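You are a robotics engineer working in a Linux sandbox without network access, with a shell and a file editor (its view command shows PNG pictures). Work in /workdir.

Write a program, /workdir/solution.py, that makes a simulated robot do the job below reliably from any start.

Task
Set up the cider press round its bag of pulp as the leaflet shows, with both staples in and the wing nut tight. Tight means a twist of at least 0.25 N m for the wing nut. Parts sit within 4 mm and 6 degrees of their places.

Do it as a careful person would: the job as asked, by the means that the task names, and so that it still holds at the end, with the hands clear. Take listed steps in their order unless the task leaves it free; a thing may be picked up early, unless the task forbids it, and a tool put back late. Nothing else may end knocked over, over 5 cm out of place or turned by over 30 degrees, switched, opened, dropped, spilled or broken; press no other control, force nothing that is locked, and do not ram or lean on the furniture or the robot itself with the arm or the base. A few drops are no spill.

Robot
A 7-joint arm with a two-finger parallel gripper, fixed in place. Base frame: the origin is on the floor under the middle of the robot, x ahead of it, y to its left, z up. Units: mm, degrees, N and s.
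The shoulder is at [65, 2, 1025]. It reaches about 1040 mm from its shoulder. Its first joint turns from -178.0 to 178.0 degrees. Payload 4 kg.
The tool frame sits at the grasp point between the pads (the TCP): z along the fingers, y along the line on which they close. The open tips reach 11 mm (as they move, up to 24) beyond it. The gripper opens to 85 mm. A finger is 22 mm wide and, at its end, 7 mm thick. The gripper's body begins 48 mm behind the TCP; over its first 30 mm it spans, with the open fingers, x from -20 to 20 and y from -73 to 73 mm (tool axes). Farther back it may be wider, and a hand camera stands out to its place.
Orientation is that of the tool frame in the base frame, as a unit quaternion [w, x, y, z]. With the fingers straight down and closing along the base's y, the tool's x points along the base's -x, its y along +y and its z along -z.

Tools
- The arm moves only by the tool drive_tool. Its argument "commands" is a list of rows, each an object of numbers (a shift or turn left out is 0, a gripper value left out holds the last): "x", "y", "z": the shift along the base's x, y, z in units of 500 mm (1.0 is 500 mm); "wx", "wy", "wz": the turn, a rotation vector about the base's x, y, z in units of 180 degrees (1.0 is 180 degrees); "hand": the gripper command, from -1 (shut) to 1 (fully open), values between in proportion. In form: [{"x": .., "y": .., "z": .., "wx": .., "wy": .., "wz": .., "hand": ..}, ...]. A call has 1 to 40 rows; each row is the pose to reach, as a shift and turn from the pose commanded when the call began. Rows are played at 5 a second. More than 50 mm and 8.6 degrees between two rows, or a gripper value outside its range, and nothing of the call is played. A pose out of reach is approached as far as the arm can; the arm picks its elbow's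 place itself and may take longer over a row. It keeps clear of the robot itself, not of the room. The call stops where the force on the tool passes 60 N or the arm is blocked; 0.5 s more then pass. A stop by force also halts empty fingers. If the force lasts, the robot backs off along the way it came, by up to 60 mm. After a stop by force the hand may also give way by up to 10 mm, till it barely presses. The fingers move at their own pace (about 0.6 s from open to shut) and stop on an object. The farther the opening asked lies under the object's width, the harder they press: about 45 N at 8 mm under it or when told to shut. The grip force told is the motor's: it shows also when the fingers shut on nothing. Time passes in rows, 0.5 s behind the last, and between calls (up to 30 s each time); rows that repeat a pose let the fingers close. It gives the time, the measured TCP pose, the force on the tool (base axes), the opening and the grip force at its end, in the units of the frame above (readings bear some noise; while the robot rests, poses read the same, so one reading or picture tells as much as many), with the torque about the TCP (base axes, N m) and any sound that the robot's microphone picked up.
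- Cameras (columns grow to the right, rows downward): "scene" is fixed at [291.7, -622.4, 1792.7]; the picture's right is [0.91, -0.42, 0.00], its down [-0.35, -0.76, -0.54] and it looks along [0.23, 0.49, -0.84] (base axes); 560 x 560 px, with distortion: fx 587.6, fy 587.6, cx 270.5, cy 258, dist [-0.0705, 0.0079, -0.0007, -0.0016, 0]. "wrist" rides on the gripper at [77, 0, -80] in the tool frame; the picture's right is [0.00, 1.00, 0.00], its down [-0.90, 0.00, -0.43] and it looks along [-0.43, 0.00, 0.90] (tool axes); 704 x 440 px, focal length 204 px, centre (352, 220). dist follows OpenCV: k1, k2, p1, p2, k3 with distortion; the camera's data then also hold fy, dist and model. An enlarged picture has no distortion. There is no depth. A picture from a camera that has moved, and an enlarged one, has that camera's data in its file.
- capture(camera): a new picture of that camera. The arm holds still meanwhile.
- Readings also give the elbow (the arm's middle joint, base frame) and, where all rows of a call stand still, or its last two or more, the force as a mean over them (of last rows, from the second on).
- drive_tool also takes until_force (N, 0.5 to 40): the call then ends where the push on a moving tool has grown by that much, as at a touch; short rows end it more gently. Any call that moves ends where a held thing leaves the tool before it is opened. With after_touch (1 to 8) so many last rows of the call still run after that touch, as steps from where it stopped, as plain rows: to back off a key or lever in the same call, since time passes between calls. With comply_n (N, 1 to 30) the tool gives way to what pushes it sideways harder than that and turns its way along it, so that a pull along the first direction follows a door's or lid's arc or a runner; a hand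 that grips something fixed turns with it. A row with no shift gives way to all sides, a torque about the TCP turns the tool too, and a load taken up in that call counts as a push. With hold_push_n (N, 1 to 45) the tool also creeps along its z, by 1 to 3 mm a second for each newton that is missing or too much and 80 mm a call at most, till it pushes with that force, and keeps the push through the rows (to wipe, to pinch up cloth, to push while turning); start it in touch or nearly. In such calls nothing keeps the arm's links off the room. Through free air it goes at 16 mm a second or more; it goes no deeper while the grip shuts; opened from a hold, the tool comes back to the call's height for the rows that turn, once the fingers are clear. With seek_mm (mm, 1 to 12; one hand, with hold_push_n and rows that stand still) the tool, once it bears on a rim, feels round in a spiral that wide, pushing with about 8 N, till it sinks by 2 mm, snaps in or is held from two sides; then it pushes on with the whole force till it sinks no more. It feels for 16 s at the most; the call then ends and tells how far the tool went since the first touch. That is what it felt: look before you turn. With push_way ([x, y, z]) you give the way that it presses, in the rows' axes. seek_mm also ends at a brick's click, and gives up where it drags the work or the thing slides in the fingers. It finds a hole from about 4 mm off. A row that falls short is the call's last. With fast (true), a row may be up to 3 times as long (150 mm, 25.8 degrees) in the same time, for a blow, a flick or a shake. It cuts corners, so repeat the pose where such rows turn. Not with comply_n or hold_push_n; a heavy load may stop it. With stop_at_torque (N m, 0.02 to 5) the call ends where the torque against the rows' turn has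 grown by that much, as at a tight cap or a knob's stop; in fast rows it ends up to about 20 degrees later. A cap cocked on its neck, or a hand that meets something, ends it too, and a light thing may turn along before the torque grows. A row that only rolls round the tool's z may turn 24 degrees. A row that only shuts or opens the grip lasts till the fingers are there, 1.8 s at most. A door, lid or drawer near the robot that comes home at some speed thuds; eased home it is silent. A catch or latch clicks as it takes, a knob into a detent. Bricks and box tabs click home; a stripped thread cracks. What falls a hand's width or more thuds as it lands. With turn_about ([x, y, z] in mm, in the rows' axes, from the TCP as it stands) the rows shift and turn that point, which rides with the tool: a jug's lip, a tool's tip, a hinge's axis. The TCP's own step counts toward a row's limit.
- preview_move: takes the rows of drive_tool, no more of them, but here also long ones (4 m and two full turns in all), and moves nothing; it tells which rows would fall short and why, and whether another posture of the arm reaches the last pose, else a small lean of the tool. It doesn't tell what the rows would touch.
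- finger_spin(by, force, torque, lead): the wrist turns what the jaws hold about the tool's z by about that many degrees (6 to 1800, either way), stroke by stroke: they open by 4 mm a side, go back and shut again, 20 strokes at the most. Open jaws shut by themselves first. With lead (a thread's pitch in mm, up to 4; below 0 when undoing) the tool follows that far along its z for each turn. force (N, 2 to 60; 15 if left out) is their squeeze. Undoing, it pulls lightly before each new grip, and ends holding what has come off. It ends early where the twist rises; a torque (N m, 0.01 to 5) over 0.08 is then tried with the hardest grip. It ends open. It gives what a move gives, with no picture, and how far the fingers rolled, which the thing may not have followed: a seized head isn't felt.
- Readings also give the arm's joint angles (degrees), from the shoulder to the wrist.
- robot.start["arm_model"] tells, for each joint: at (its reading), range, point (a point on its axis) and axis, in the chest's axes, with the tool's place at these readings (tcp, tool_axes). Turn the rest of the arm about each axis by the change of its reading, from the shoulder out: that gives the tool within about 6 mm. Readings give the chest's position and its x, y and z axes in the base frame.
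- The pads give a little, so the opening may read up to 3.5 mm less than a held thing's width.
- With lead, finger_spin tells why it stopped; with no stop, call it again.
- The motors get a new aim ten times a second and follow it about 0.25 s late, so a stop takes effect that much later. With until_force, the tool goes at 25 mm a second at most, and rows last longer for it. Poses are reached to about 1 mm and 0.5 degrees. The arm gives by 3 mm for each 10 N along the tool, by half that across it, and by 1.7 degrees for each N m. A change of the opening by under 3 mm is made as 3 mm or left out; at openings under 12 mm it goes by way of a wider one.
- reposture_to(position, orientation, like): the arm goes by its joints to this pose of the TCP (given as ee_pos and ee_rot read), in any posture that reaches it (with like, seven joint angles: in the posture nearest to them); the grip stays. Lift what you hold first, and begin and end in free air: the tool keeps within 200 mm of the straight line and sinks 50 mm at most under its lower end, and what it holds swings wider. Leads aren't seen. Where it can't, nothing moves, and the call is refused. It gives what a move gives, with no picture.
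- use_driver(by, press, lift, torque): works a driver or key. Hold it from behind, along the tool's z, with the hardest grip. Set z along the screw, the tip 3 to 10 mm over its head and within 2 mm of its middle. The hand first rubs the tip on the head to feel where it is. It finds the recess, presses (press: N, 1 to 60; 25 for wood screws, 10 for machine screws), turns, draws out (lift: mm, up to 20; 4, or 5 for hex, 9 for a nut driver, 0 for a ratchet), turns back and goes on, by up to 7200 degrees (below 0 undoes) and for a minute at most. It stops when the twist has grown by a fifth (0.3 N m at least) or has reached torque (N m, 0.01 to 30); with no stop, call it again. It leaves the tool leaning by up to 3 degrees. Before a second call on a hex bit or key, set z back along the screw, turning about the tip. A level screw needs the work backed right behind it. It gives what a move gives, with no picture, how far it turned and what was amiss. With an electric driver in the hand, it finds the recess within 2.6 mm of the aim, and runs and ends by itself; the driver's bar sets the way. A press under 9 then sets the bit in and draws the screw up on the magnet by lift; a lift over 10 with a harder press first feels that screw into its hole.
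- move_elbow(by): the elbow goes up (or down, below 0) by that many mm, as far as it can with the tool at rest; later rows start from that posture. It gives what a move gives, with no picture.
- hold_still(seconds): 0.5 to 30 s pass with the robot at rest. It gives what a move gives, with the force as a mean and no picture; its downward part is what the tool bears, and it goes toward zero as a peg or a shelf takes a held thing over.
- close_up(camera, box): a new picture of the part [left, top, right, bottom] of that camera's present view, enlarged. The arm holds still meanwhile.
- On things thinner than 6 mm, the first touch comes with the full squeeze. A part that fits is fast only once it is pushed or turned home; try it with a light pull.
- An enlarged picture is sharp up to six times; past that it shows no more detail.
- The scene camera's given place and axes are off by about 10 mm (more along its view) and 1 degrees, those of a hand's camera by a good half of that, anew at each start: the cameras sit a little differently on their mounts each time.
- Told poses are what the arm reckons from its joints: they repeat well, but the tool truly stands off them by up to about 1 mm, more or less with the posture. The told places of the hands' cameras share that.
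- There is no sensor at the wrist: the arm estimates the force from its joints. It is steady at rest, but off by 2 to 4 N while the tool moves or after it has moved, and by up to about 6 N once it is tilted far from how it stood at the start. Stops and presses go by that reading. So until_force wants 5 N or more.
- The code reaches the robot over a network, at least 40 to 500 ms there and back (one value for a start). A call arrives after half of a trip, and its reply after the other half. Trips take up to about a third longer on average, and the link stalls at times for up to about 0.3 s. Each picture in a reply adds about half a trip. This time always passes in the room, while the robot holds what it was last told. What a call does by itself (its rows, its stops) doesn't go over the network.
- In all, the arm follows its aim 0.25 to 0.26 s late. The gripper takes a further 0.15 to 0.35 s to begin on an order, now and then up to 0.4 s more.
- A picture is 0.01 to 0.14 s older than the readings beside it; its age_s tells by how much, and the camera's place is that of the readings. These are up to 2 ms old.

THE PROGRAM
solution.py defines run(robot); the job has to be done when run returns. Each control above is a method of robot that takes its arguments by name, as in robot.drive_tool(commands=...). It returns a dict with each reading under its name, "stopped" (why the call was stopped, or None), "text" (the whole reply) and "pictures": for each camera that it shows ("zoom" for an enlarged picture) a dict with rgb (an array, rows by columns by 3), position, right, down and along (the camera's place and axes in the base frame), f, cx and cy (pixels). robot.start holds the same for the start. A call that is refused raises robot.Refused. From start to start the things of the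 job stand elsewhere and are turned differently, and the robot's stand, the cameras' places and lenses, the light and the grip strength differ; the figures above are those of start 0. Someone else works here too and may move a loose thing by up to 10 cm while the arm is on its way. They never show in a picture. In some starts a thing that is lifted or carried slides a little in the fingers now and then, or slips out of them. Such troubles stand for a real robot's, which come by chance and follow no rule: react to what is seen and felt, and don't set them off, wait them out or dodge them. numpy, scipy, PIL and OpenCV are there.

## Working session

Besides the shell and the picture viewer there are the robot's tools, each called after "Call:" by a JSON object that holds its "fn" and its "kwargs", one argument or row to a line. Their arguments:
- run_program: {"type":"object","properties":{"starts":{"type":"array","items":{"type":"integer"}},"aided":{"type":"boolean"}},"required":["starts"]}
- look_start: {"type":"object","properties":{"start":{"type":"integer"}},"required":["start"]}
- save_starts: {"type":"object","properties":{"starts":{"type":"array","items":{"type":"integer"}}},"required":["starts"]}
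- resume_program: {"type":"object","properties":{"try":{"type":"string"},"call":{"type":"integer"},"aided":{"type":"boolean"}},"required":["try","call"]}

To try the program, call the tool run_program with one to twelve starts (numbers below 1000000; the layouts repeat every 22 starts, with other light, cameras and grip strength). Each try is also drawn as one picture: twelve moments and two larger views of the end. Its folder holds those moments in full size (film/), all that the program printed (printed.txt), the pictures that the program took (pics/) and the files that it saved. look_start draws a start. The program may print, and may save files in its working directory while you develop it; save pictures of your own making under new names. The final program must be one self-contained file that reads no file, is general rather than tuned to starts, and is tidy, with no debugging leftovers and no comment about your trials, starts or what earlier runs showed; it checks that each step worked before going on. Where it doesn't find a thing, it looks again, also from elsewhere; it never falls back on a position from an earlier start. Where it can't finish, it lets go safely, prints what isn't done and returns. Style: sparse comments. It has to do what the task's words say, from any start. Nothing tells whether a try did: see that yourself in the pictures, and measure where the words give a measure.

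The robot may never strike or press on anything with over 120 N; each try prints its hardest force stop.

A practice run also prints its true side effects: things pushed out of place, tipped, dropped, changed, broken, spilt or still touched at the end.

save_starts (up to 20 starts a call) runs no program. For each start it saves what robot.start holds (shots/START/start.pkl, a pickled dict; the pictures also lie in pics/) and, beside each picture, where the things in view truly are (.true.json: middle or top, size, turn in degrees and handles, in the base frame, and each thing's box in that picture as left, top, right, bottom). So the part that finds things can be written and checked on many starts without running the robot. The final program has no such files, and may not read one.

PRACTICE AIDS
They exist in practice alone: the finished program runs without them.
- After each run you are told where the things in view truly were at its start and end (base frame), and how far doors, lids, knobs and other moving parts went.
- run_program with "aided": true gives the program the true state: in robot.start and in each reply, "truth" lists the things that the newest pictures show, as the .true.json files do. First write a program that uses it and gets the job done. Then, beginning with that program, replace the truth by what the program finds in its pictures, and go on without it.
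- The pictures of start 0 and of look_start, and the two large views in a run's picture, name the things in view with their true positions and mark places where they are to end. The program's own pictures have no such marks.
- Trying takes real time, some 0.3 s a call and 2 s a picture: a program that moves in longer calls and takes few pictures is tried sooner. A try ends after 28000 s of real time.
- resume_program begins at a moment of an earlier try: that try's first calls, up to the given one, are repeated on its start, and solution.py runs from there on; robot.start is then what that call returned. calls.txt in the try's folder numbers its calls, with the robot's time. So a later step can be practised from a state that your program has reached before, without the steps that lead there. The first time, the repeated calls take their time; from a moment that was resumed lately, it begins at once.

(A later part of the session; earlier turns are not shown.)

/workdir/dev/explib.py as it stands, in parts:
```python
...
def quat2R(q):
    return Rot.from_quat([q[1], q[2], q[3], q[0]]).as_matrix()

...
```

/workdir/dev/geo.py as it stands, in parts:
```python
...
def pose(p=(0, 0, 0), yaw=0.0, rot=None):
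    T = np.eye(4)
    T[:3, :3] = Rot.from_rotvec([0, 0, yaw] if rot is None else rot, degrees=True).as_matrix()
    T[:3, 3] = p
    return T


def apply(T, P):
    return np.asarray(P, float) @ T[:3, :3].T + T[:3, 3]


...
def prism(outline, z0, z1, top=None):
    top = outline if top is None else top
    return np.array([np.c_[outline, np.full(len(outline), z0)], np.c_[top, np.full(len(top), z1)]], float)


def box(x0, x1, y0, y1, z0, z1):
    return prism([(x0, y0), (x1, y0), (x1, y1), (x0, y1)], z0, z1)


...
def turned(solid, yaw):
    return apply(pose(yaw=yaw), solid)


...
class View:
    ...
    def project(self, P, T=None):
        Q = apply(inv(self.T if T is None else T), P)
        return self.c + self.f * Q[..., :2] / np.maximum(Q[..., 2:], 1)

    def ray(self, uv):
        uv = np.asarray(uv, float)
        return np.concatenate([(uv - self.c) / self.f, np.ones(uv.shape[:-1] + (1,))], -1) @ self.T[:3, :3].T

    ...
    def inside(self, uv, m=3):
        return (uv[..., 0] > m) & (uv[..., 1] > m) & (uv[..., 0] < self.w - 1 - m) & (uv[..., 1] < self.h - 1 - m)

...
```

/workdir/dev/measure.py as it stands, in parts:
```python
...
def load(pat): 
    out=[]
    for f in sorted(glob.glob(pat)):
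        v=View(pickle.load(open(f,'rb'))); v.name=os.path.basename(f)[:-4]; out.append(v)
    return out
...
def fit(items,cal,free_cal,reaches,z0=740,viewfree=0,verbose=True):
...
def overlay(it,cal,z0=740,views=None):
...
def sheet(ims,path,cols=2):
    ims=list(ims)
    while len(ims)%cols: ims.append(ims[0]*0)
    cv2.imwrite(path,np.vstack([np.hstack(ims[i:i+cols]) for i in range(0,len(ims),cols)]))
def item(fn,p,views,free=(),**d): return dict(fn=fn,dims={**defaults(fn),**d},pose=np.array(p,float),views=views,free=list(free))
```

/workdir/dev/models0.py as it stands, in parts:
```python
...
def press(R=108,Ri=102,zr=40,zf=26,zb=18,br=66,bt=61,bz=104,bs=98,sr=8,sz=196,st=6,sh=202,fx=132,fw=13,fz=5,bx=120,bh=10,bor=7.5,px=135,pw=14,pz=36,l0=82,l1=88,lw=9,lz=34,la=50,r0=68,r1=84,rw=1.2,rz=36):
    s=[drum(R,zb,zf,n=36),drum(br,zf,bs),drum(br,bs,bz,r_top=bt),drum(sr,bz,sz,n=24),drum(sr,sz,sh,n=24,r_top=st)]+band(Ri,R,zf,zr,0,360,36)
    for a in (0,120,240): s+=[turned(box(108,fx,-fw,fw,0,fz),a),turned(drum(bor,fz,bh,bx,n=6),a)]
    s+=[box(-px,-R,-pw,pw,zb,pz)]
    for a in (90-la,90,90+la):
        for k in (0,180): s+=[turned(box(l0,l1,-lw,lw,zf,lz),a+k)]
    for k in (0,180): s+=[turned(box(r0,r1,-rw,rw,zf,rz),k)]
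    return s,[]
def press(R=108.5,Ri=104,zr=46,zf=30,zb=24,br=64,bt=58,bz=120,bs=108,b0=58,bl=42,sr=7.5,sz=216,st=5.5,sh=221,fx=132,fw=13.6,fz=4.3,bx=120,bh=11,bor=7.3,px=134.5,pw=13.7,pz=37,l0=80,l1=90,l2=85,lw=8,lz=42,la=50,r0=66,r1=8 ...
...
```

```bash
cd /workdir && python3 - <<'EOF'
import re,numpy as np
d=[]
for l in open('runs/007_start7/printed.txt'):
    m=re.match(r'jump \[(.*?)\] \[(.*?)\]',l)
    if m:
        e=np.array(eval(m[2]))-np.array(m[1].split(),float)
        if np.abs(e).max()>2: print(l)
        else: d.append(e)
    elif not l.startswith(('time','ee','con','tor','fin','gri','joi','elb','che')): print(l)
print(np.std(d,0))
EOF
python3 - <<'EOF'
import json,glob,numpy as np,sys,pickle
sys.path.insert(0,'/workdir/dev')
from explib import quat2R
for s in range(8):
    d=pickle.load(open(f'/workdir/shots/{s}/start.pkl','rb')); w=d['pictures']['wrist']; R=quat2R(d['ee_rot'])
    print((R.T@(w['position']-d['ee_pos'])).round(2),(R.T@w['along']).round(4),(R.T@w['right']).round(4))
EOF
```

```text
jump [ 320. -180.  900.] [547.5, 11.4, 939.9] the arm was blocked (hand on something outside); the commanded pose is now the measured one [-36.  13.  -1. 122.   0.  44.  34.] [-3.1, 29.2, -0.5, 88.4, -7.3, 62.1, -59.6] 106.1

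no ik [ 550. -539.  830.]

no ik [ 691.90751102 -385.68410629  840.        ]

[0.27       0.31460292 0.31463272]
[ 76.2    0.65 -80.7 ] [-0.4305 -0.001   0.9026] [1.0e-04 1.0e+00 1.2e-03]
[ 76.66   0.8  -80.45] [-4.297e-01 -7.000e-04  9.030e-01] [-9.e-04  1.e+00  4.e-04]
[ 77.1  -1.  -80.4] [-4.308e-01  5.000e-04  9.024e-01] [0.0013 1.     0.    ]
[ 77.3  -0.2 -80.4] [-0.4294 -0.0011  0.9031] [-1.1e-03  1.0e+00  6.0e-04]
[ 77.8  -0.4 -80.6] [-4.308e-01 -5.000e-04  9.025e-01] [-7.e-04  1.e+00  2.e-04]
[ 77.6   -0.16 -79.9 ] [-4.317e-01 -1.000e-04  9.020e-01] [-1.e-04  1.e+00  1.e-04]
[ 76.5    0.55 -80.4 ] [-4.305e-01  6.000e-04  9.025e-01] [ 0.e+00  1.e+00 -7.e-04]
[ 76.54   0.9  -80.55] [-0.4283 -0.0013  0.9037] [0.     1.     0.0014]
```

```bash
cd /workdir/dev && cat > m6.py <<'EOF'
from measure import *
v=load('../runs/005_start0/cell9.pkl')[0]; w=load('../runs/005_start0/w1.pkl')[0]
quad=np.array([[478,252],[285,266],[271,141],[461,103]],float)
from scipy.optimize import least_squares
def corners(x):
    T=pose(x[:3],x[3])@pose(rot=[0,x[4],0]); return apply(T,[[0,x[5],x[6]],[0,-x[5],x[6]],[0,-x[5],-x[6]],[0,x[5],-x[6]]]),T
r=least_squares(lambda x:np.r_[(w.project(corners(x)[0])-quad).ravel(),(corners(x)[0][2:,2]-741)*3],[926,156,873,13,35,200,150]); print(r.x,r.fun)
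T=corners(r.x)[1]
d=v.ray([345,186]); n=T[:3,0]; c=v.T[:3,3]+d*((T[:3,3]-v.T[:3,3])@n)/(d@n)
g=np.linspace(-33,33,1100); P=c+(-g[None,:,None])*T[:3,1]+(-g[:,None,None])*T[:3,2]
im=cv2.remap(v.rgb[:,:,::-1],v.project(P).astype(np.float32),None,cv2.INTER_CUBIC)
cv2.imwrite('/tmp/a.png',(255*(im/255.)**0.7).astype(np.uint8))
EOF
python3 m6.py
```

```text
[916.98 152.19 872.94  12.84  30.02 214.06 152.39] [-0.13  0.1  -0.13 -0.09  0.15  0.13  0.11 -0.14  0.    0.  ]
```

View /tmp/a.png

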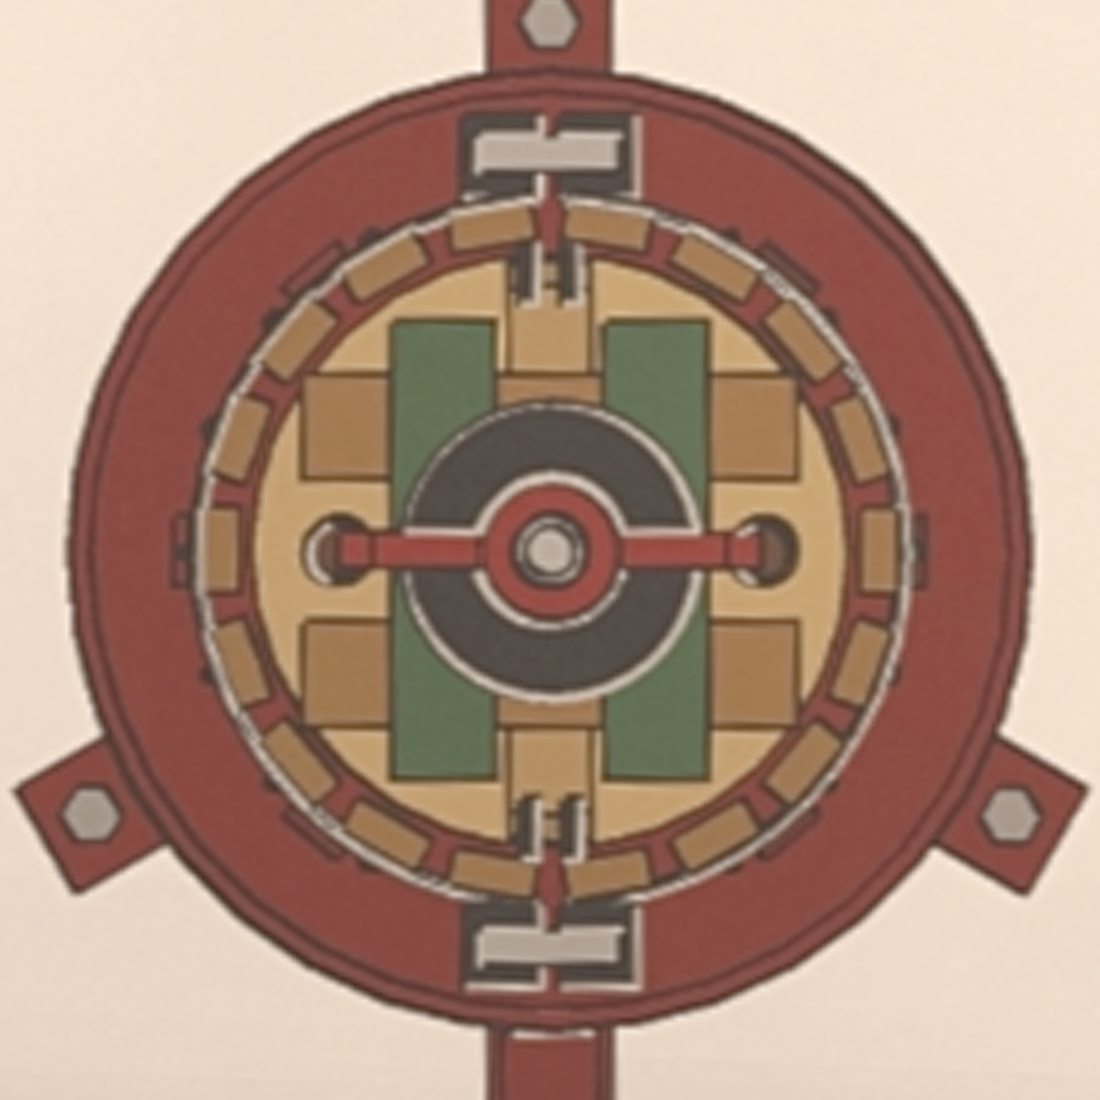

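```bash
cd /workdir/dev && cat > m7.py <<'EOF'
from measure import *
from explib import quat2R
cal,cal2,old=pickle.load(open('/tmp/m4.pkl','rb'))
X=np.eye(4); X[:3,:3]=Rot.from_matrix(np.array([[0,1,0],[-.9026,0,-.4305],[-.4305,0,.9026]]).T).as_matrix(); X[:3,3]=[77,0,-80.4]
D='../runs/008_start18/'
def fingers(g=42.5,tip=11,w=11,t=7,L=37.5,w2=13.5,t2=22,s=17,y0=0):
    pad=box(-w,w,g,g+t,tip-L,tip)
    back=prism([(g+t,tip-s),(g+t+5,tip-s-4),(g+t2,tip-L-5),(g+t,tip-L-5)],-7,7)[:,:,[2,0,1]]
    return [x+[0,y0,0] for x in (pad,turned(pad,180))],[]
ims=[]
for h,gap in ((1,85),(0,42.7),(-0.6,16.8),(-1,0)):
    vs=load(D+f'gripz{h}.pkl')
    for v in vs: v.told=X.copy()
    it=item(fingers,[0,0,0],vs,['g','tip','w','t'],g=gap/2,tip=24-57+np.sqrt(57.15**2-(gap/2-5.5)**2)); it['step']=1
    fit([it],cal2*[1,1,1,1,1,1,0],False,[1.5,1.5,1,1,.7,.7,.5,.5],z0=0)
    ims+=overlay(it,cal2*[1,1,1,1,1,1,0],z0=0)
sheet(ims,'/tmp/a.png')
EOF
python3 m7.py
```

```text
cal [-2.07  0.41 -0.42 -0.07 -0.07 -0.03  0.  ] fingers:0.04/0.63
  fingers [-0.3   0.07  0.  ] g=42.91, tip=11.42, w=11.08, t=6.62
cal [-2.07  0.41 -0.42 -0.07 -0.07 -0.03  0.  ] fingers:0.02/0.70
  fingers [-0.13  0.07 -0.07] g=21.57, tip=22.54, w=11.04, t=6.64
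cal [-2.07  0.41 -0.42 -0.07 -0.07 -0.03  0.  ] fingers:0.02/0.67
  fingers [-0.79  0.1  -0.09] g=8.61, tip=25.29, w=11.08, t=6.70
cal [-2.07  0.41 -0.42 -0.07 -0.07 -0.03  0.  ] fingers:0.03/0.53
  fingers [-1.28  0.09  0.07] g=-0.60, tip=25.51, w=11.04, t=6.40
```

View /tmp/a.png

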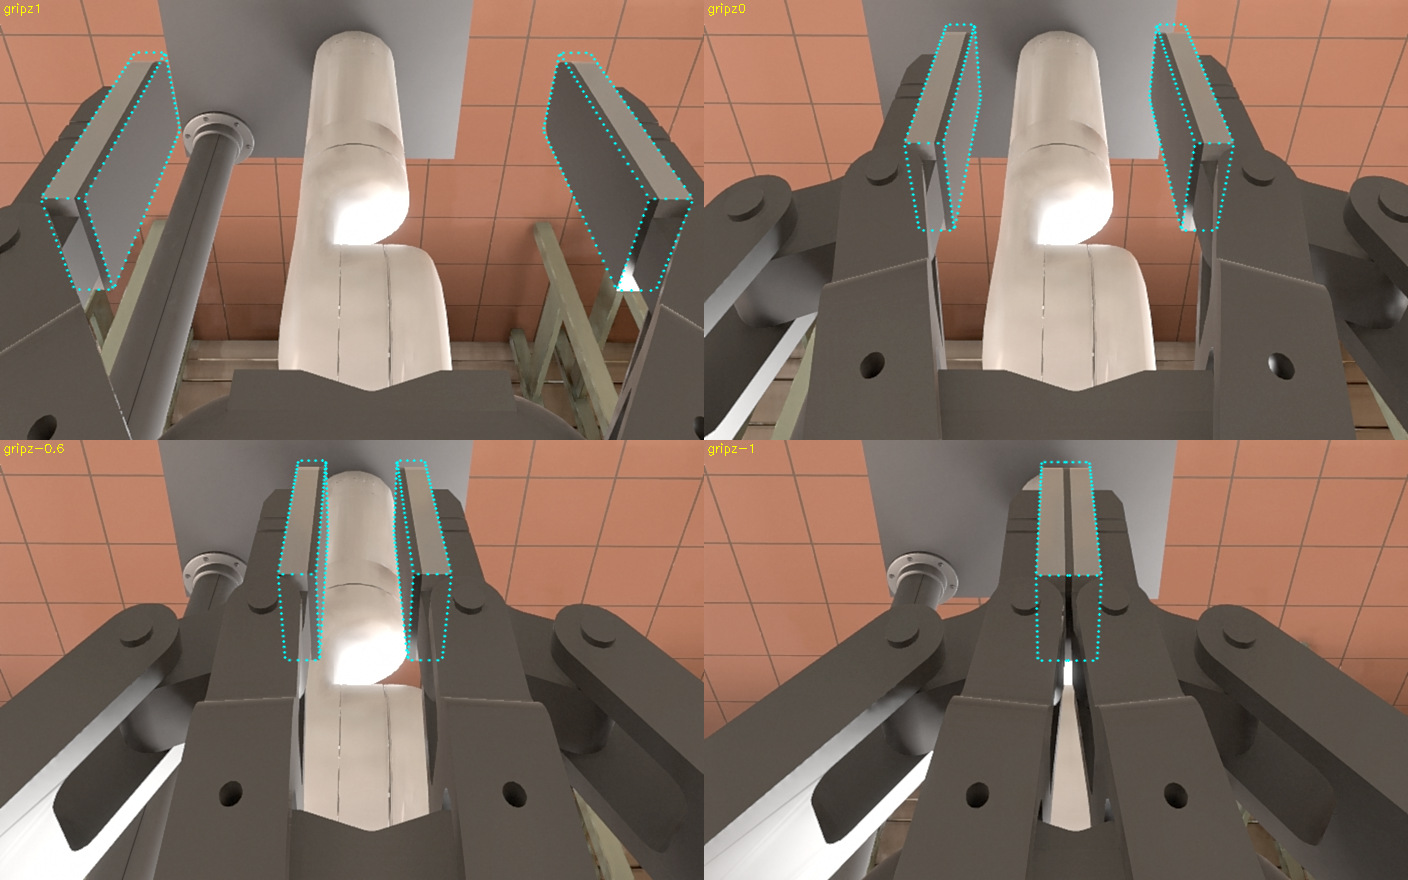

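```bash
cd /workdir/dev && cat >> m7.py <<'EOF'
v=load(D+'gripz1.pkl')[0]; v.T=X@pose(cal2[:3],rot=cal2[3:6])
for uv,x in (((105,87),7),((88,95),7),((70,120),7),((55,140),7),((15,215),7),((0,232),13.5),((80,305),13.5),((80,305),19.5),((235,370),19.5),((165,62),11),((180,130),-11)):
    d=v.ray(uv); print(uv,v.T[:3,3]+d*(x-v.T[0,3])/d[0])
EOF
python3 m7.py | tail -11
mkdir -p ../src && cd ../src && cat > a_geo.py <<'EOF'
"""Sets up the cider press: basket halves, staples, half lids, blocks, pressure plate, wing nut."""
import functools
import itertools

import cv2
import numpy as np
from numpy.linalg import inv, norm
from scipy.spatial.transform import Rotation

# ---------------------------------------------------------------- geometry (mm, degrees, 4x4 poses)

UP = np.array([0.0, 0.0, 1.0])


def unit(v):
    v = np.asarray(v, float)
    return v / np.maximum(norm(v, axis=-1, keepdims=True), 1e-9)


def wrap(angle, period=360.0):
    return (angle + period / 2) % period - period / 2


def rotation(vector):
    return cv2.Rodrigues(np.radians(np.asarray(vector, float)))[0]


def rotvec(R):
    return Rotation.from_matrix(R[:3, :3]).as_rotvec(degrees=True)


def frame(R, p):
    T = np.eye(4)
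    T[:3, :3], T[:3, 3] = R, p
    return T


def pose(x=0.0, y=0.0, z=0.0, yaw=0.0):
    return frame(rotation([0, 0, yaw]), [x, y, z])


def apply(T, points):
    return np.asarray(points, float) @ T[:3, :3].T + T[:3, 3]


def shifted(T, shift):
    return frame(T[:3, :3], T[:3, 3] + shift)


def turned(T, vector, about=None):
    about = T[:3, 3] if about is None else about
    R = rotation(vector)
    return frame(R @ T[:3, :3], about + R @ (T[:3, 3] - about))


def yaw_of(T):
    return np.degrees(np.arctan2(T[1, 0], T[0, 0]))


def angle_between(a, b):
    return np.degrees(np.arccos(np.clip(unit(a) @ unit(b), -1, 1)))


def prism(outline, z0, z1, top=None):
    ends = (outline, z0), (outline if top is None else top, z1)
    return np.array([np.c_[o, np.full(len(o), z)] for o, z in ends], float)


def box(x0, x1, y0, y1, z0, z1):
    return prism([(x0, y0), (x1, y0), (x1, y1), (x0, y1)], z0, z1)


def arc(r, angles, x=0.0, y=0.0):
    return np.c_[x + r * np.cos(np.radians(angles)), y + r * np.sin(np.radians(angles))]


def drum(r, z0, z1, x=0.0, y=0.0, n=32, top=None):
    angles = np.arange(n) * 360 / n
    return prism(arc(r, angles, x, y), z0, z1, arc(top or r, angles, x, y))


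def band(r0, r1, z0, z1, angles):
    inner, outer = arc(r0, angles), arc(r1, angles)
    return [prism([inner[k], outer[k], outer[k + 1], inner[k + 1]], z0, z1) for k in range(len(angles) - 1)]


def round_about(solids, *yaws):
    return [apply(pose(yaw=yaw), s) for yaw in yaws for s in solids]


def face_normals(solid):
    """Outward normals of a prism's sides, then of its two ends, and a point on each."""
    middle = solid.mean((0, 1))
    ahead = np.roll(solid, -1, axis=1)
    sides = np.cross(ahead[0] - solid[0], solid[1] - solid[0])
    normals = unit(np.vstack([sides, np.cross(solid - middle, ahead - middle).sum(1)]))
    at = np.vstack([solid[0], solid[:, 0]])
    return normals * np.sign(((at - middle) * normals).sum(1))[:, None], at


def surface_points(solids, step):
    points = []
    for s in solids:
        loop = np.hstack([np.linspace(s[:, k - 1], s[:, k], int(norm(s[0, k] - s[0, k - 1]) / step) + 1,
                                      endpoint=False).swapaxes(0, 1) for k in range(s.shape[1])])
        points.append(np.linspace(loop[0], loop[1], int(norm(loop[1, 0] - loop[0, 0]) / step) + 2).reshape(-1, 3))
        for end in loop:
            rings = int(norm(end - end.mean(0), axis=1).min() / step) + 1
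            points.append(np.linspace(end.mean(0), end, rings, endpoint=False).reshape(-1, 3))
    points = np.vstack(points)
    return points[np.unique(np.round(points / (0.5 * step)), axis=0, return_index=True)[1]]


class Shape:
    """A union of convex prisms with points along its edges; marks are rims drawn on a face."""

    def __init__(self, solids, marks=(), step=3.0):
        self.solids = solids
        faces = [face_normals(s) for s in solids]
        self.planes = np.vstack([np.c_[n, -(n * at).sum(1)] for n, at in faces]).astype(np.float32)
        self.first = np.cumsum([0] + [len(n) for n, _ in faces[:-1]])
        self.corners = np.vstack([s.reshape(-1, 3) for s in solids])
        self.middle = (self.corners.min(0) + self.corners.max(0)) / 2
        self.radius = norm(self.corners - self.middle, axis=1).max()
        self.marks, self.step = marks, step

    @functools.cached_property
    def skin(self):
        return surface_points(self.solids, 6.0)

    @functools.cached_property
    def edges(self):
        """Rows of point, direction and the normals of the two faces; and which rows are marks."""
        rows, marked = [], []
        for k, s in enumerate([*self.solids, *self.marks]):
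            normals, n, mark = face_normals(s)[0], s.shape[1], k >= len(self.solids)
            for i in range(n):
                lines = [(s[1, i], s[1, (i + 1) % n], n + 1), (s[0, i], s[0, (i + 1) % n], n),
                         (s[0, i], s[1, i], (i - 1) % n)]
                for a, b, other in lines[:1 if mark else 3]:
                    count = max(1, round(norm(b - a) / self.step))
                    rows += [(a + (b - a) * (j + 0.5) / count, unit(b - a), normals[i], normals[other])
                             for j in range(count)]
                    marked += [mark] * count
        rows, marked = np.array(rows), np.array(marked)
        point, _, one, two = rows.swapaxes(0, 1)
        flush = np.zeros(len(rows), bool)
        for f, g in ((one, two), (two, one)):
            beyond = point + 0.6 * unit(g - f * (f * g).sum(1, keepdims=True))
            flush |= (self.distance(beyond - 0.25 * f) < 0) & (self.distance(beyond + 0.25 * f) > 0)
        keep = marked | ~(flush & ((one * two).sum(1) < 0.85)) & (self.distance(point) > -0.2)
        return rows[keep], marked[keep]

    def distance(self, points):
        """A lower bound of each point's distance from the shape, negative inside."""
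        d = points.astype(np.float32) @ self.planes[:, :3].T + self.planes[:, 3]
        return np.maximum.reduceat(d, self.first, axis=1).min(1)

    def hides(self, points, eye, grow=-0.3):
        a = points.astype(np.float32) @ self.planes[:, :3].T + (self.planes[:, 3] - np.float32(grow))
        b = (self.planes[:, :3] @ eye + self.planes[:, 3] - grow).astype(np.float32)
        t = a / np.where(a == b, 1e-6, a - b)
        enter = np.maximum.reduceat(np.where(b < a, t, 0), self.first, axis=1)
        leave = np.minimum.reduceat(np.where(b < a, 1, np.where(a > 0, -1, np.where(b > 0, t, 1))), self.first, axis=1)
        return (np.maximum(enter, 0) < np.minimum(leave, 1)).any(1)

    def visible_edges(self, eye):
        rows, marked = self.edges
        point, _, one, two = rows.swapaxes(0, 1)
        front1, front2 = (((eye - point) * n).sum(1) > 0 for n in (one, two))
        crease = front1 & ((one * two).sum(1) < 0.85)
        rows = rows[np.where(marked, front2, (front1 ^ front2) | crease)]
        return rows[~self.hides(rows[:, 0], eye)]

EOF
```

```text
(105, 87) [  7.   -53.62   4.38]
(88, 95) [  7.   -56.     1.87]
(70, 120) [  7.   -56.11  -5.32]
(55, 140) [  7.   -56.29 -10.47]
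(15, 215) [  7.   -54.34 -26.09]
(0, 232) [ 13.5  -49.95 -33.84]
(80, 305) [ 13.5  -34.48 -43.42]
(80, 305) [ 19.5  -31.41 -46.98]
(235, 370) [ 19.5  -13.43 -53.06]
(165, 62) [ 11.   -41.52   7.6 ]
(180, 130) [-11.   -42.53  10.9 ]
```

```bash
cd /workdir/src && cat > b_parts.py <<'EOF'

# ---------------------------------------------------------------- the parts, the press and the hand

TABLE = 740.0
TRAY_FLOOR, BASKET_TOP, BAG_TOP, SPINDLE_TOP = 32.0, 134.0, 122.0, 220.0
PITCH = 4.0


def spread(points, count):
    chosen, gaps = [0], np.full(len(points), np.inf)
    while len(chosen) < count:
        gaps = np.minimum(gaps, norm(points - points[chosen[-1]], axis=1))
        chosen.append(int(gaps.argmax()))
    return points[chosen]


class Kind:
    """A sort of thing: its shape, the colours of its solids, its own turn of symmetry, its grips
    (point, closing direction, width, cost) and its places in the frame of the press."""

    def __init__(self, name, shape, colours, period=360, grips=(), places=()):
        self.name, self.shape, self.period, self.places = name, shape, period, places
        self.grips = [(np.array(at, float), unit(axis), width, cost) for at, axis, width, cost in grips]
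        self.spots = {}
        for colour, solids, count in colours:
            inner = [0.7 * surface_points([s], 6.0) + 0.3 * s.mean((0, 1)) for s in solids]
            self.spots[colour] = spread(np.vstack(inner), count)


def level(angle):
    return np.append(arc(1, angle)[0], 0)


def make_press():
    guide = box(81.5, 90, -8, 8, TRAY_FLOOR, 41)
    guide[1, [0, 3], 0] = 85
    rim = band(104, 108.6, TRAY_FLOOR, 46, np.arange(0, 361, 10))
    spout = box(-134.5, -108.6, -13.8, 13.8, 26.5, 36.5)
    feet = round_about([box(108, 131.5, -13.6, 13.6, 0, 4.7)], 0, 120, 240)
    bag = [drum(62, TRAY_FLOOR, 40, top=64.5), drum(64.5, 40, 72, top=66), drum(66, 72, 108, top=65),
           drum(65, 108, BAG_TOP, top=60.1)]
    solids = [drum(108.6, 26.5, TRAY_FLOOR, n=36), *rim, spout, *feet, *bag,
              drum(7.8, BAG_TOP, 214, n=24), drum(7.8, 214, SPINDLE_TOP, n=24, top=5.3),
              *round_about([drum(7.25, 4.7, 11.1, x=120, n=6)], 0, 120, 240),
              *round_about([guide], 40, 90, 140, 220, 270, 320),
              *round_about([box(68, 86, -1.1, 1.1, TRAY_FLOOR, 40)], 0, 180)]
    return Kind('press', Shape(solids), [('red', rim, 18), ('red', rim + feet + [spout], 30), ('wood', bag[2:], 10)])


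def make_half():
    staves = round_about([box(70.45, 78.95, -9.6, 9.6, 0, 102)], *range(-80, 81, 20))
    hoops = [s for z in (15, 80.3) for s in band(78.95, 81.6, z, z + 13.8, np.linspace(-86, 86, 13))]
    lugs = [box(2.2, 20, side * 78, side * 99, 80.5, 102) for side in (1, -1)]
    fins = [box(2.7, 7, side * 56.4, side * 70.4, 93.8, 102) for side in (1, -1)]
    holes = [drum(3.8, 101.9, 102, 11, side * 90.1, n=12) for side in (1, -1)]
    grips = [(74.7 * level(a) + 97.5 * UP, level(a), 11, abs(a) / 12) for a in range(-60, 61, 20)]
    return Kind('basket half', Shape(staves + hoops + lugs + fins, holes, step=4.0),
                [('wood', staves, 36), ('dark', lugs, 6)], 360, grips,
                [pose(z=TRAY_FLOOR, yaw=yaw) for yaw in (90, -90)])


def make_staple():
    head = prism([(-16, -2), (-14.5, -4), (14.5, -4), (16, -2), (16, 2), (14.5, 4), (-14.5, 4), (-16, 2)], 0, 22)
    legs = [s for x in (11, -11) for s in (drum(3, -26, 0, x, n=12), drum(1.5, -30, -26, x, n=12, top=3))]
    return Kind('staple', Shape([head, *legs], step=1.5), [], 180, [((0, 0, 12), (0, 1, 0), 8, 0)],
                [pose(x, 0, BASKET_TOP, 90) for x in (-90, 90)])


def make_lid():
    board = prism(arc(67.6, np.linspace(-82, 82, 17)), 0, 16)
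    grips = [((48, 0, 27), level(a), 15, 0) for a in range(0, 180, 15)]
    return Kind('half lid', Shape([board, drum(7.5, 16, 34, x=47.8, n=16)]), [('wood', [board], 24)], 360, grips,
                [pose(z=BAG_TOP, yaw=yaw) for yaw in (90, -90)])


def make_notched():
    solids = [box(-56, 56, -12, 12, 0, 20)] + [box(a, b, -12, 12, 20, 26) for a, b in ((-56, -37), (-11, 11), (37, 56))]
    grips = [((x, 0, 14), (0, 1, 0), 24, abs(x) / 30) for x in (-44, -30, -24, 0, 24, 30, 44)]
    return Kind('notched block', Shape(solids), [('wood', solids[:1], 20)], 180, grips,
                [pose(x, 0, BAG_TOP + 16, 90) for x in (28, -28)])


def make_plain():
    solids = [box(-52, 52, -12, 12, 0, 24)]
    grips = [((x, 0, 17), (0, 1, 0), 24, abs(x) / 30) for x in (-42, -33, -24, 0, 24, 33, 42)]
    return Kind('plain block', Shape(solids), [('green', solids, 20)], 180, grips,
                [pose(0, y, BAG_TOP + 36) for y in (24, -24)])


def make_plate():
    solids = [drum(34, 0, 6), drum(16.8, 6, 22)]
    grips = [((0, 0, 16), level(a), 34, 0) for a in range(0, 180, 15)]
    return Kind('pressure plate', Shape(solids, [drum(8.8, 21.9, 22)], step=2.0), [('dark', solids[:1], 20)], 0, grips,
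                [pose(z=BAG_TOP + 60)])


def make_nut():
    wing = prism([(15, 8), (48.3, 20), (48.3, 30), (40, 36), (15, 22.6)], -4, 4)[:, :, [0, 2, 1]]
    solids = [drum(16, 0, 23.7), *round_about([wing], 0, 180)]
    grips = [((0, 0, 14), level(90 + a), 32, (a / 14) ** 2) for a in (0, 20, -20, 35, -35, 55, -55)]
    return Kind('wing nut', Shape(solids, [drum(8.2, 23.6, 23.7)], step=2.0), [('red', solids, 20)], 180, grips,
                [pose(z=BAG_TOP + 82)])


def make_holder():
    block = box(-23.8, 23.8, -12, 12, 0, 36)
    return Kind('staple holder', Shape([block], step=2.0), [('brown', [box(-23.8, 23.8, -12, 12, 0, 24)], 16)], 180)


def make_leaflet():
    lean = frame(rotation([0, 30, 0]), [0, 0, 0])
    sheet = apply(lean, box(0, 2, -214, 214, 1, 305))
    return Kind('leaflet', Shape([sheet], step=10.0), [('white', [sheet], 40)])


PRESS, HOLDER, LEAFLET = make_press(), make_holder(), make_leaflet()
HALF, STAPLE, LID, NOTCHED = make_half(), make_staple(), make_lid(), make_notched()
PLAIN, PLATE, NUT = make_plain(), make_plate(), make_nut()
CAMERA = frame(np.array([[0, 1, 0], [-0.9026, 0, -0.4305], [-0.4305, 0, 0.9026]]).T, [77, 0, -80.4])


def fingertip(gap):
    """How far the finger ends reach past the TCP at this opening."""
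    return np.sqrt(57.15 ** 2 - (gap / 2 - 5.5) ** 2) - 32.3


@functools.lru_cache(maxsize=None)
def pad_shape(gap):
    y, z = gap / 2 + 0.3, fingertip(gap)
    outline = [(-11, z - 37.5), (11, z - 37.5), (11, z - 4), (10, z - 1.3), (7, z), (-7, z), (-10, z - 1.3), (-11, z - 4)]
    return Shape(round_about([prism(outline, y, y + 6.6)[:, :, [0, 2, 1]]], 0, 180), step=1.5)


@functools.lru_cache(maxsize=None)
def hand_shape(gap):
    def link(outline, half_width):
        return prism(cv2.convexHull(np.float32(outline))[:, 0], -half_width, half_width)[:, :, [2, 0, 1]]

    def pivots(*places):
        return np.vstack([arc(6, np.arange(0, 360, 60), *p) for p in places])

    y, z = gap / 2, fingertip(gap)
    finger = [box(-11, 11, y, y + 7.5, z - 38, z),
              link([(y + 7, z - 5), (y + 14, z - 9), (y + 14, z - 50), (y + 7, z - 50)], 7),
              link(pivots((y + 7.5, z - 44.5), (y + 25.5, z - 51), (62, -87), (30, -84)), 13.5),
              link(pivots((y + 2, z - 55), (13, -77)), 19.5)]
    body = [box(-20, 20, -30, 30, -80, -55), drum(39, -145, -75, n=12), drum(47, -300, -145, n=12),
            box(55, 100, -22, 22, -118, -76), box(40, 100, -46, 46, -190, -148), box(-68, -35, -22, 22, -130, -78)]
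    return Shape(round_about(finger, 0, 180) + body)


class Thing:
    def __init__(self, kind, T):
        self.kind, self.T = kind, T

    @property
    def middle(self):
        return apply(self.T, self.kind.shape.middle)

EOF
cd ../dev && cat > build.py <<'EOF'
import sys,glob
mods=sorted(glob.glob('/workdir/src/[a-e]_*.py'))
src=''.join(open(m).read() for m in mods)
open('/workdir/dev/sol.py','w').write(src)
if len(sys.argv)>1:
    open('/workdir/solution.py','w').write(src+''.join('\n\n'+open(f).read() for f in sys.argv[1:] if f!='final'))
EOF
python3 build.py && cat > col.py <<'EOF'
from sol import *
import pickle,json
from geo import View
np.set_printoptions(suppress=True,precision=2,linewidth=160)
def truth(s):
    T={}
    for c in ('scene','wrist'):
        for t in json.load(open(f'../shots/{s}/pics/000_{c}.true.json'))['things']: T[(t['name'],tuple(t['centre']))]=t
    return list(T.values())
K={'basket half':HALF,'half lid':LID,'notched block':NOTCHED,'plain block':PLAIN,'pressure plate':PLATE,'wing nut':NUT,'locking staple':HOLDER}
S={}
for s in range(40):
    d=pickle.load(open(f'../shots/{s}/start.pkl','rb')); v=View(d['pictures']['wrist']); L=np.log(v.rgb.astype(np.float32)+10)
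    def samp(P):
        uv=v.project(P); uv=uv[v.inside(uv)].round().astype(int); return L[uv[:,1],uv[:,0]]
    tr=truth(s); st=[t for t in tr if t['name']=='locking staple']
    if len(st)<2: continue
    Tp=pose(*np.mean([t['centre'] for t in st],0)[:2],740,st[0]['yaw']+90)@pose(118)
    g=np.array([(x,y,0) for x in range(-120,150,20) for y in range(-400,400,20)]); ref=np.median(samp(apply(Tp,g)),0)
    if s<12: print(s,np.exp(ref)-10)
    def add(n,P):
        c=samp(P)-ref
        if len(c): S.setdefault(n,[]).append(np.median(np.c_[c[:,0]-c[:,1],c[:,1]-c[:,2],c.mean(1)],0))
    for t in tr:
        k=K[t['name']]; T=pose(*t['centre'][:2],740,t['yaw'])@pose(-k.shape.middle[0])
        for col,P in k.spots.items(): add(t['name']+' '+col,apply(T,P))
    add('tray',apply(Tp,np.c_[arc(95,np.arange(100,260,10)),np.full(16,32)])); add('bag',apply(Tp,np.c_[arc(40,np.arange(100,260,10)),np.full(16,122)]))
    add('floor',apply(Tp,[(-300,y,0) for y in range(-500,500,20)]))
    add('table',apply(Tp,[(x,-400,0) for x in range(-100,300,20)]))
for n,a in S.items(): print(f'{n:24s}',*np.percentile(a,[2,50,98],axis=0).T)
EOF
time python3 col.py
```

```text
0 [154. 137. 114.]
1 [125.  122.  102.5]
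2 [145. 141. 122.]
3 [163.  158.  134.5]
4 [129.5 119.   99. ]
5 [148.  133.  109.5]
6 [109.   99.   84.5]
7 [139. 126. 100.]
8 [131.  121.5 107. ]
9 [103.  97.  87.]
10 [113. 108.  92.]
11 [107.  107.5  99. ]
basket half wood         [0.02 0.22 0.28] [-0.08  0.2   0.3 ] [-1.02 -0.48 -0.2 ]
basket half dark         [-0.03  0.04  0.18] [-0.12 -0.06  0.16] [-1.07 -0.68 -0.16]
locking staple brown     [-0.    0.21  0.26] [-0.1   0.06  0.18] [-0.93 -0.59 -0.01]
half lid wood            [0.04 0.15 0.19] [0.11 0.21 0.28] [-0.45  0.24  0.39]
notched block wood       [0.09 0.25 0.29] [0.03 0.29 0.36] [-0.6  -0.17  0.04]
plain block green        [-0.32 -0.27  0.06] [-0.04  0.17  0.23] [-0.85 -0.32 -0.09]
pressure plate dark      [-0.02  0.02  0.21] [-0.13 -0.07  0.21] [-1.05 -0.86 -0.23]
wing nut red             [0.02 0.62 0.83] [-0.11 -0.04  0.05] [-1.16 -0.59  0.08]
tray                     [0.61 0.9  1.03] [0.01 0.1  0.19] [-1.2  -0.89 -0.55]
bag                      [0.02 0.18 0.21] [-0.03  0.29  0.33] [-1.    0.13  0.2 ]
floor                    [0.34 0.38 0.4 ] [0.04 0.1  0.14] [-0.34 -0.21 -0.13]
table                    [-0.05 -0.02  0.01] [-0.14 -0.09 -0.04] [-0.3   0.11  0.25]
real	0m0.902s
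user	0m0.777s
sys	0m0.137s
```

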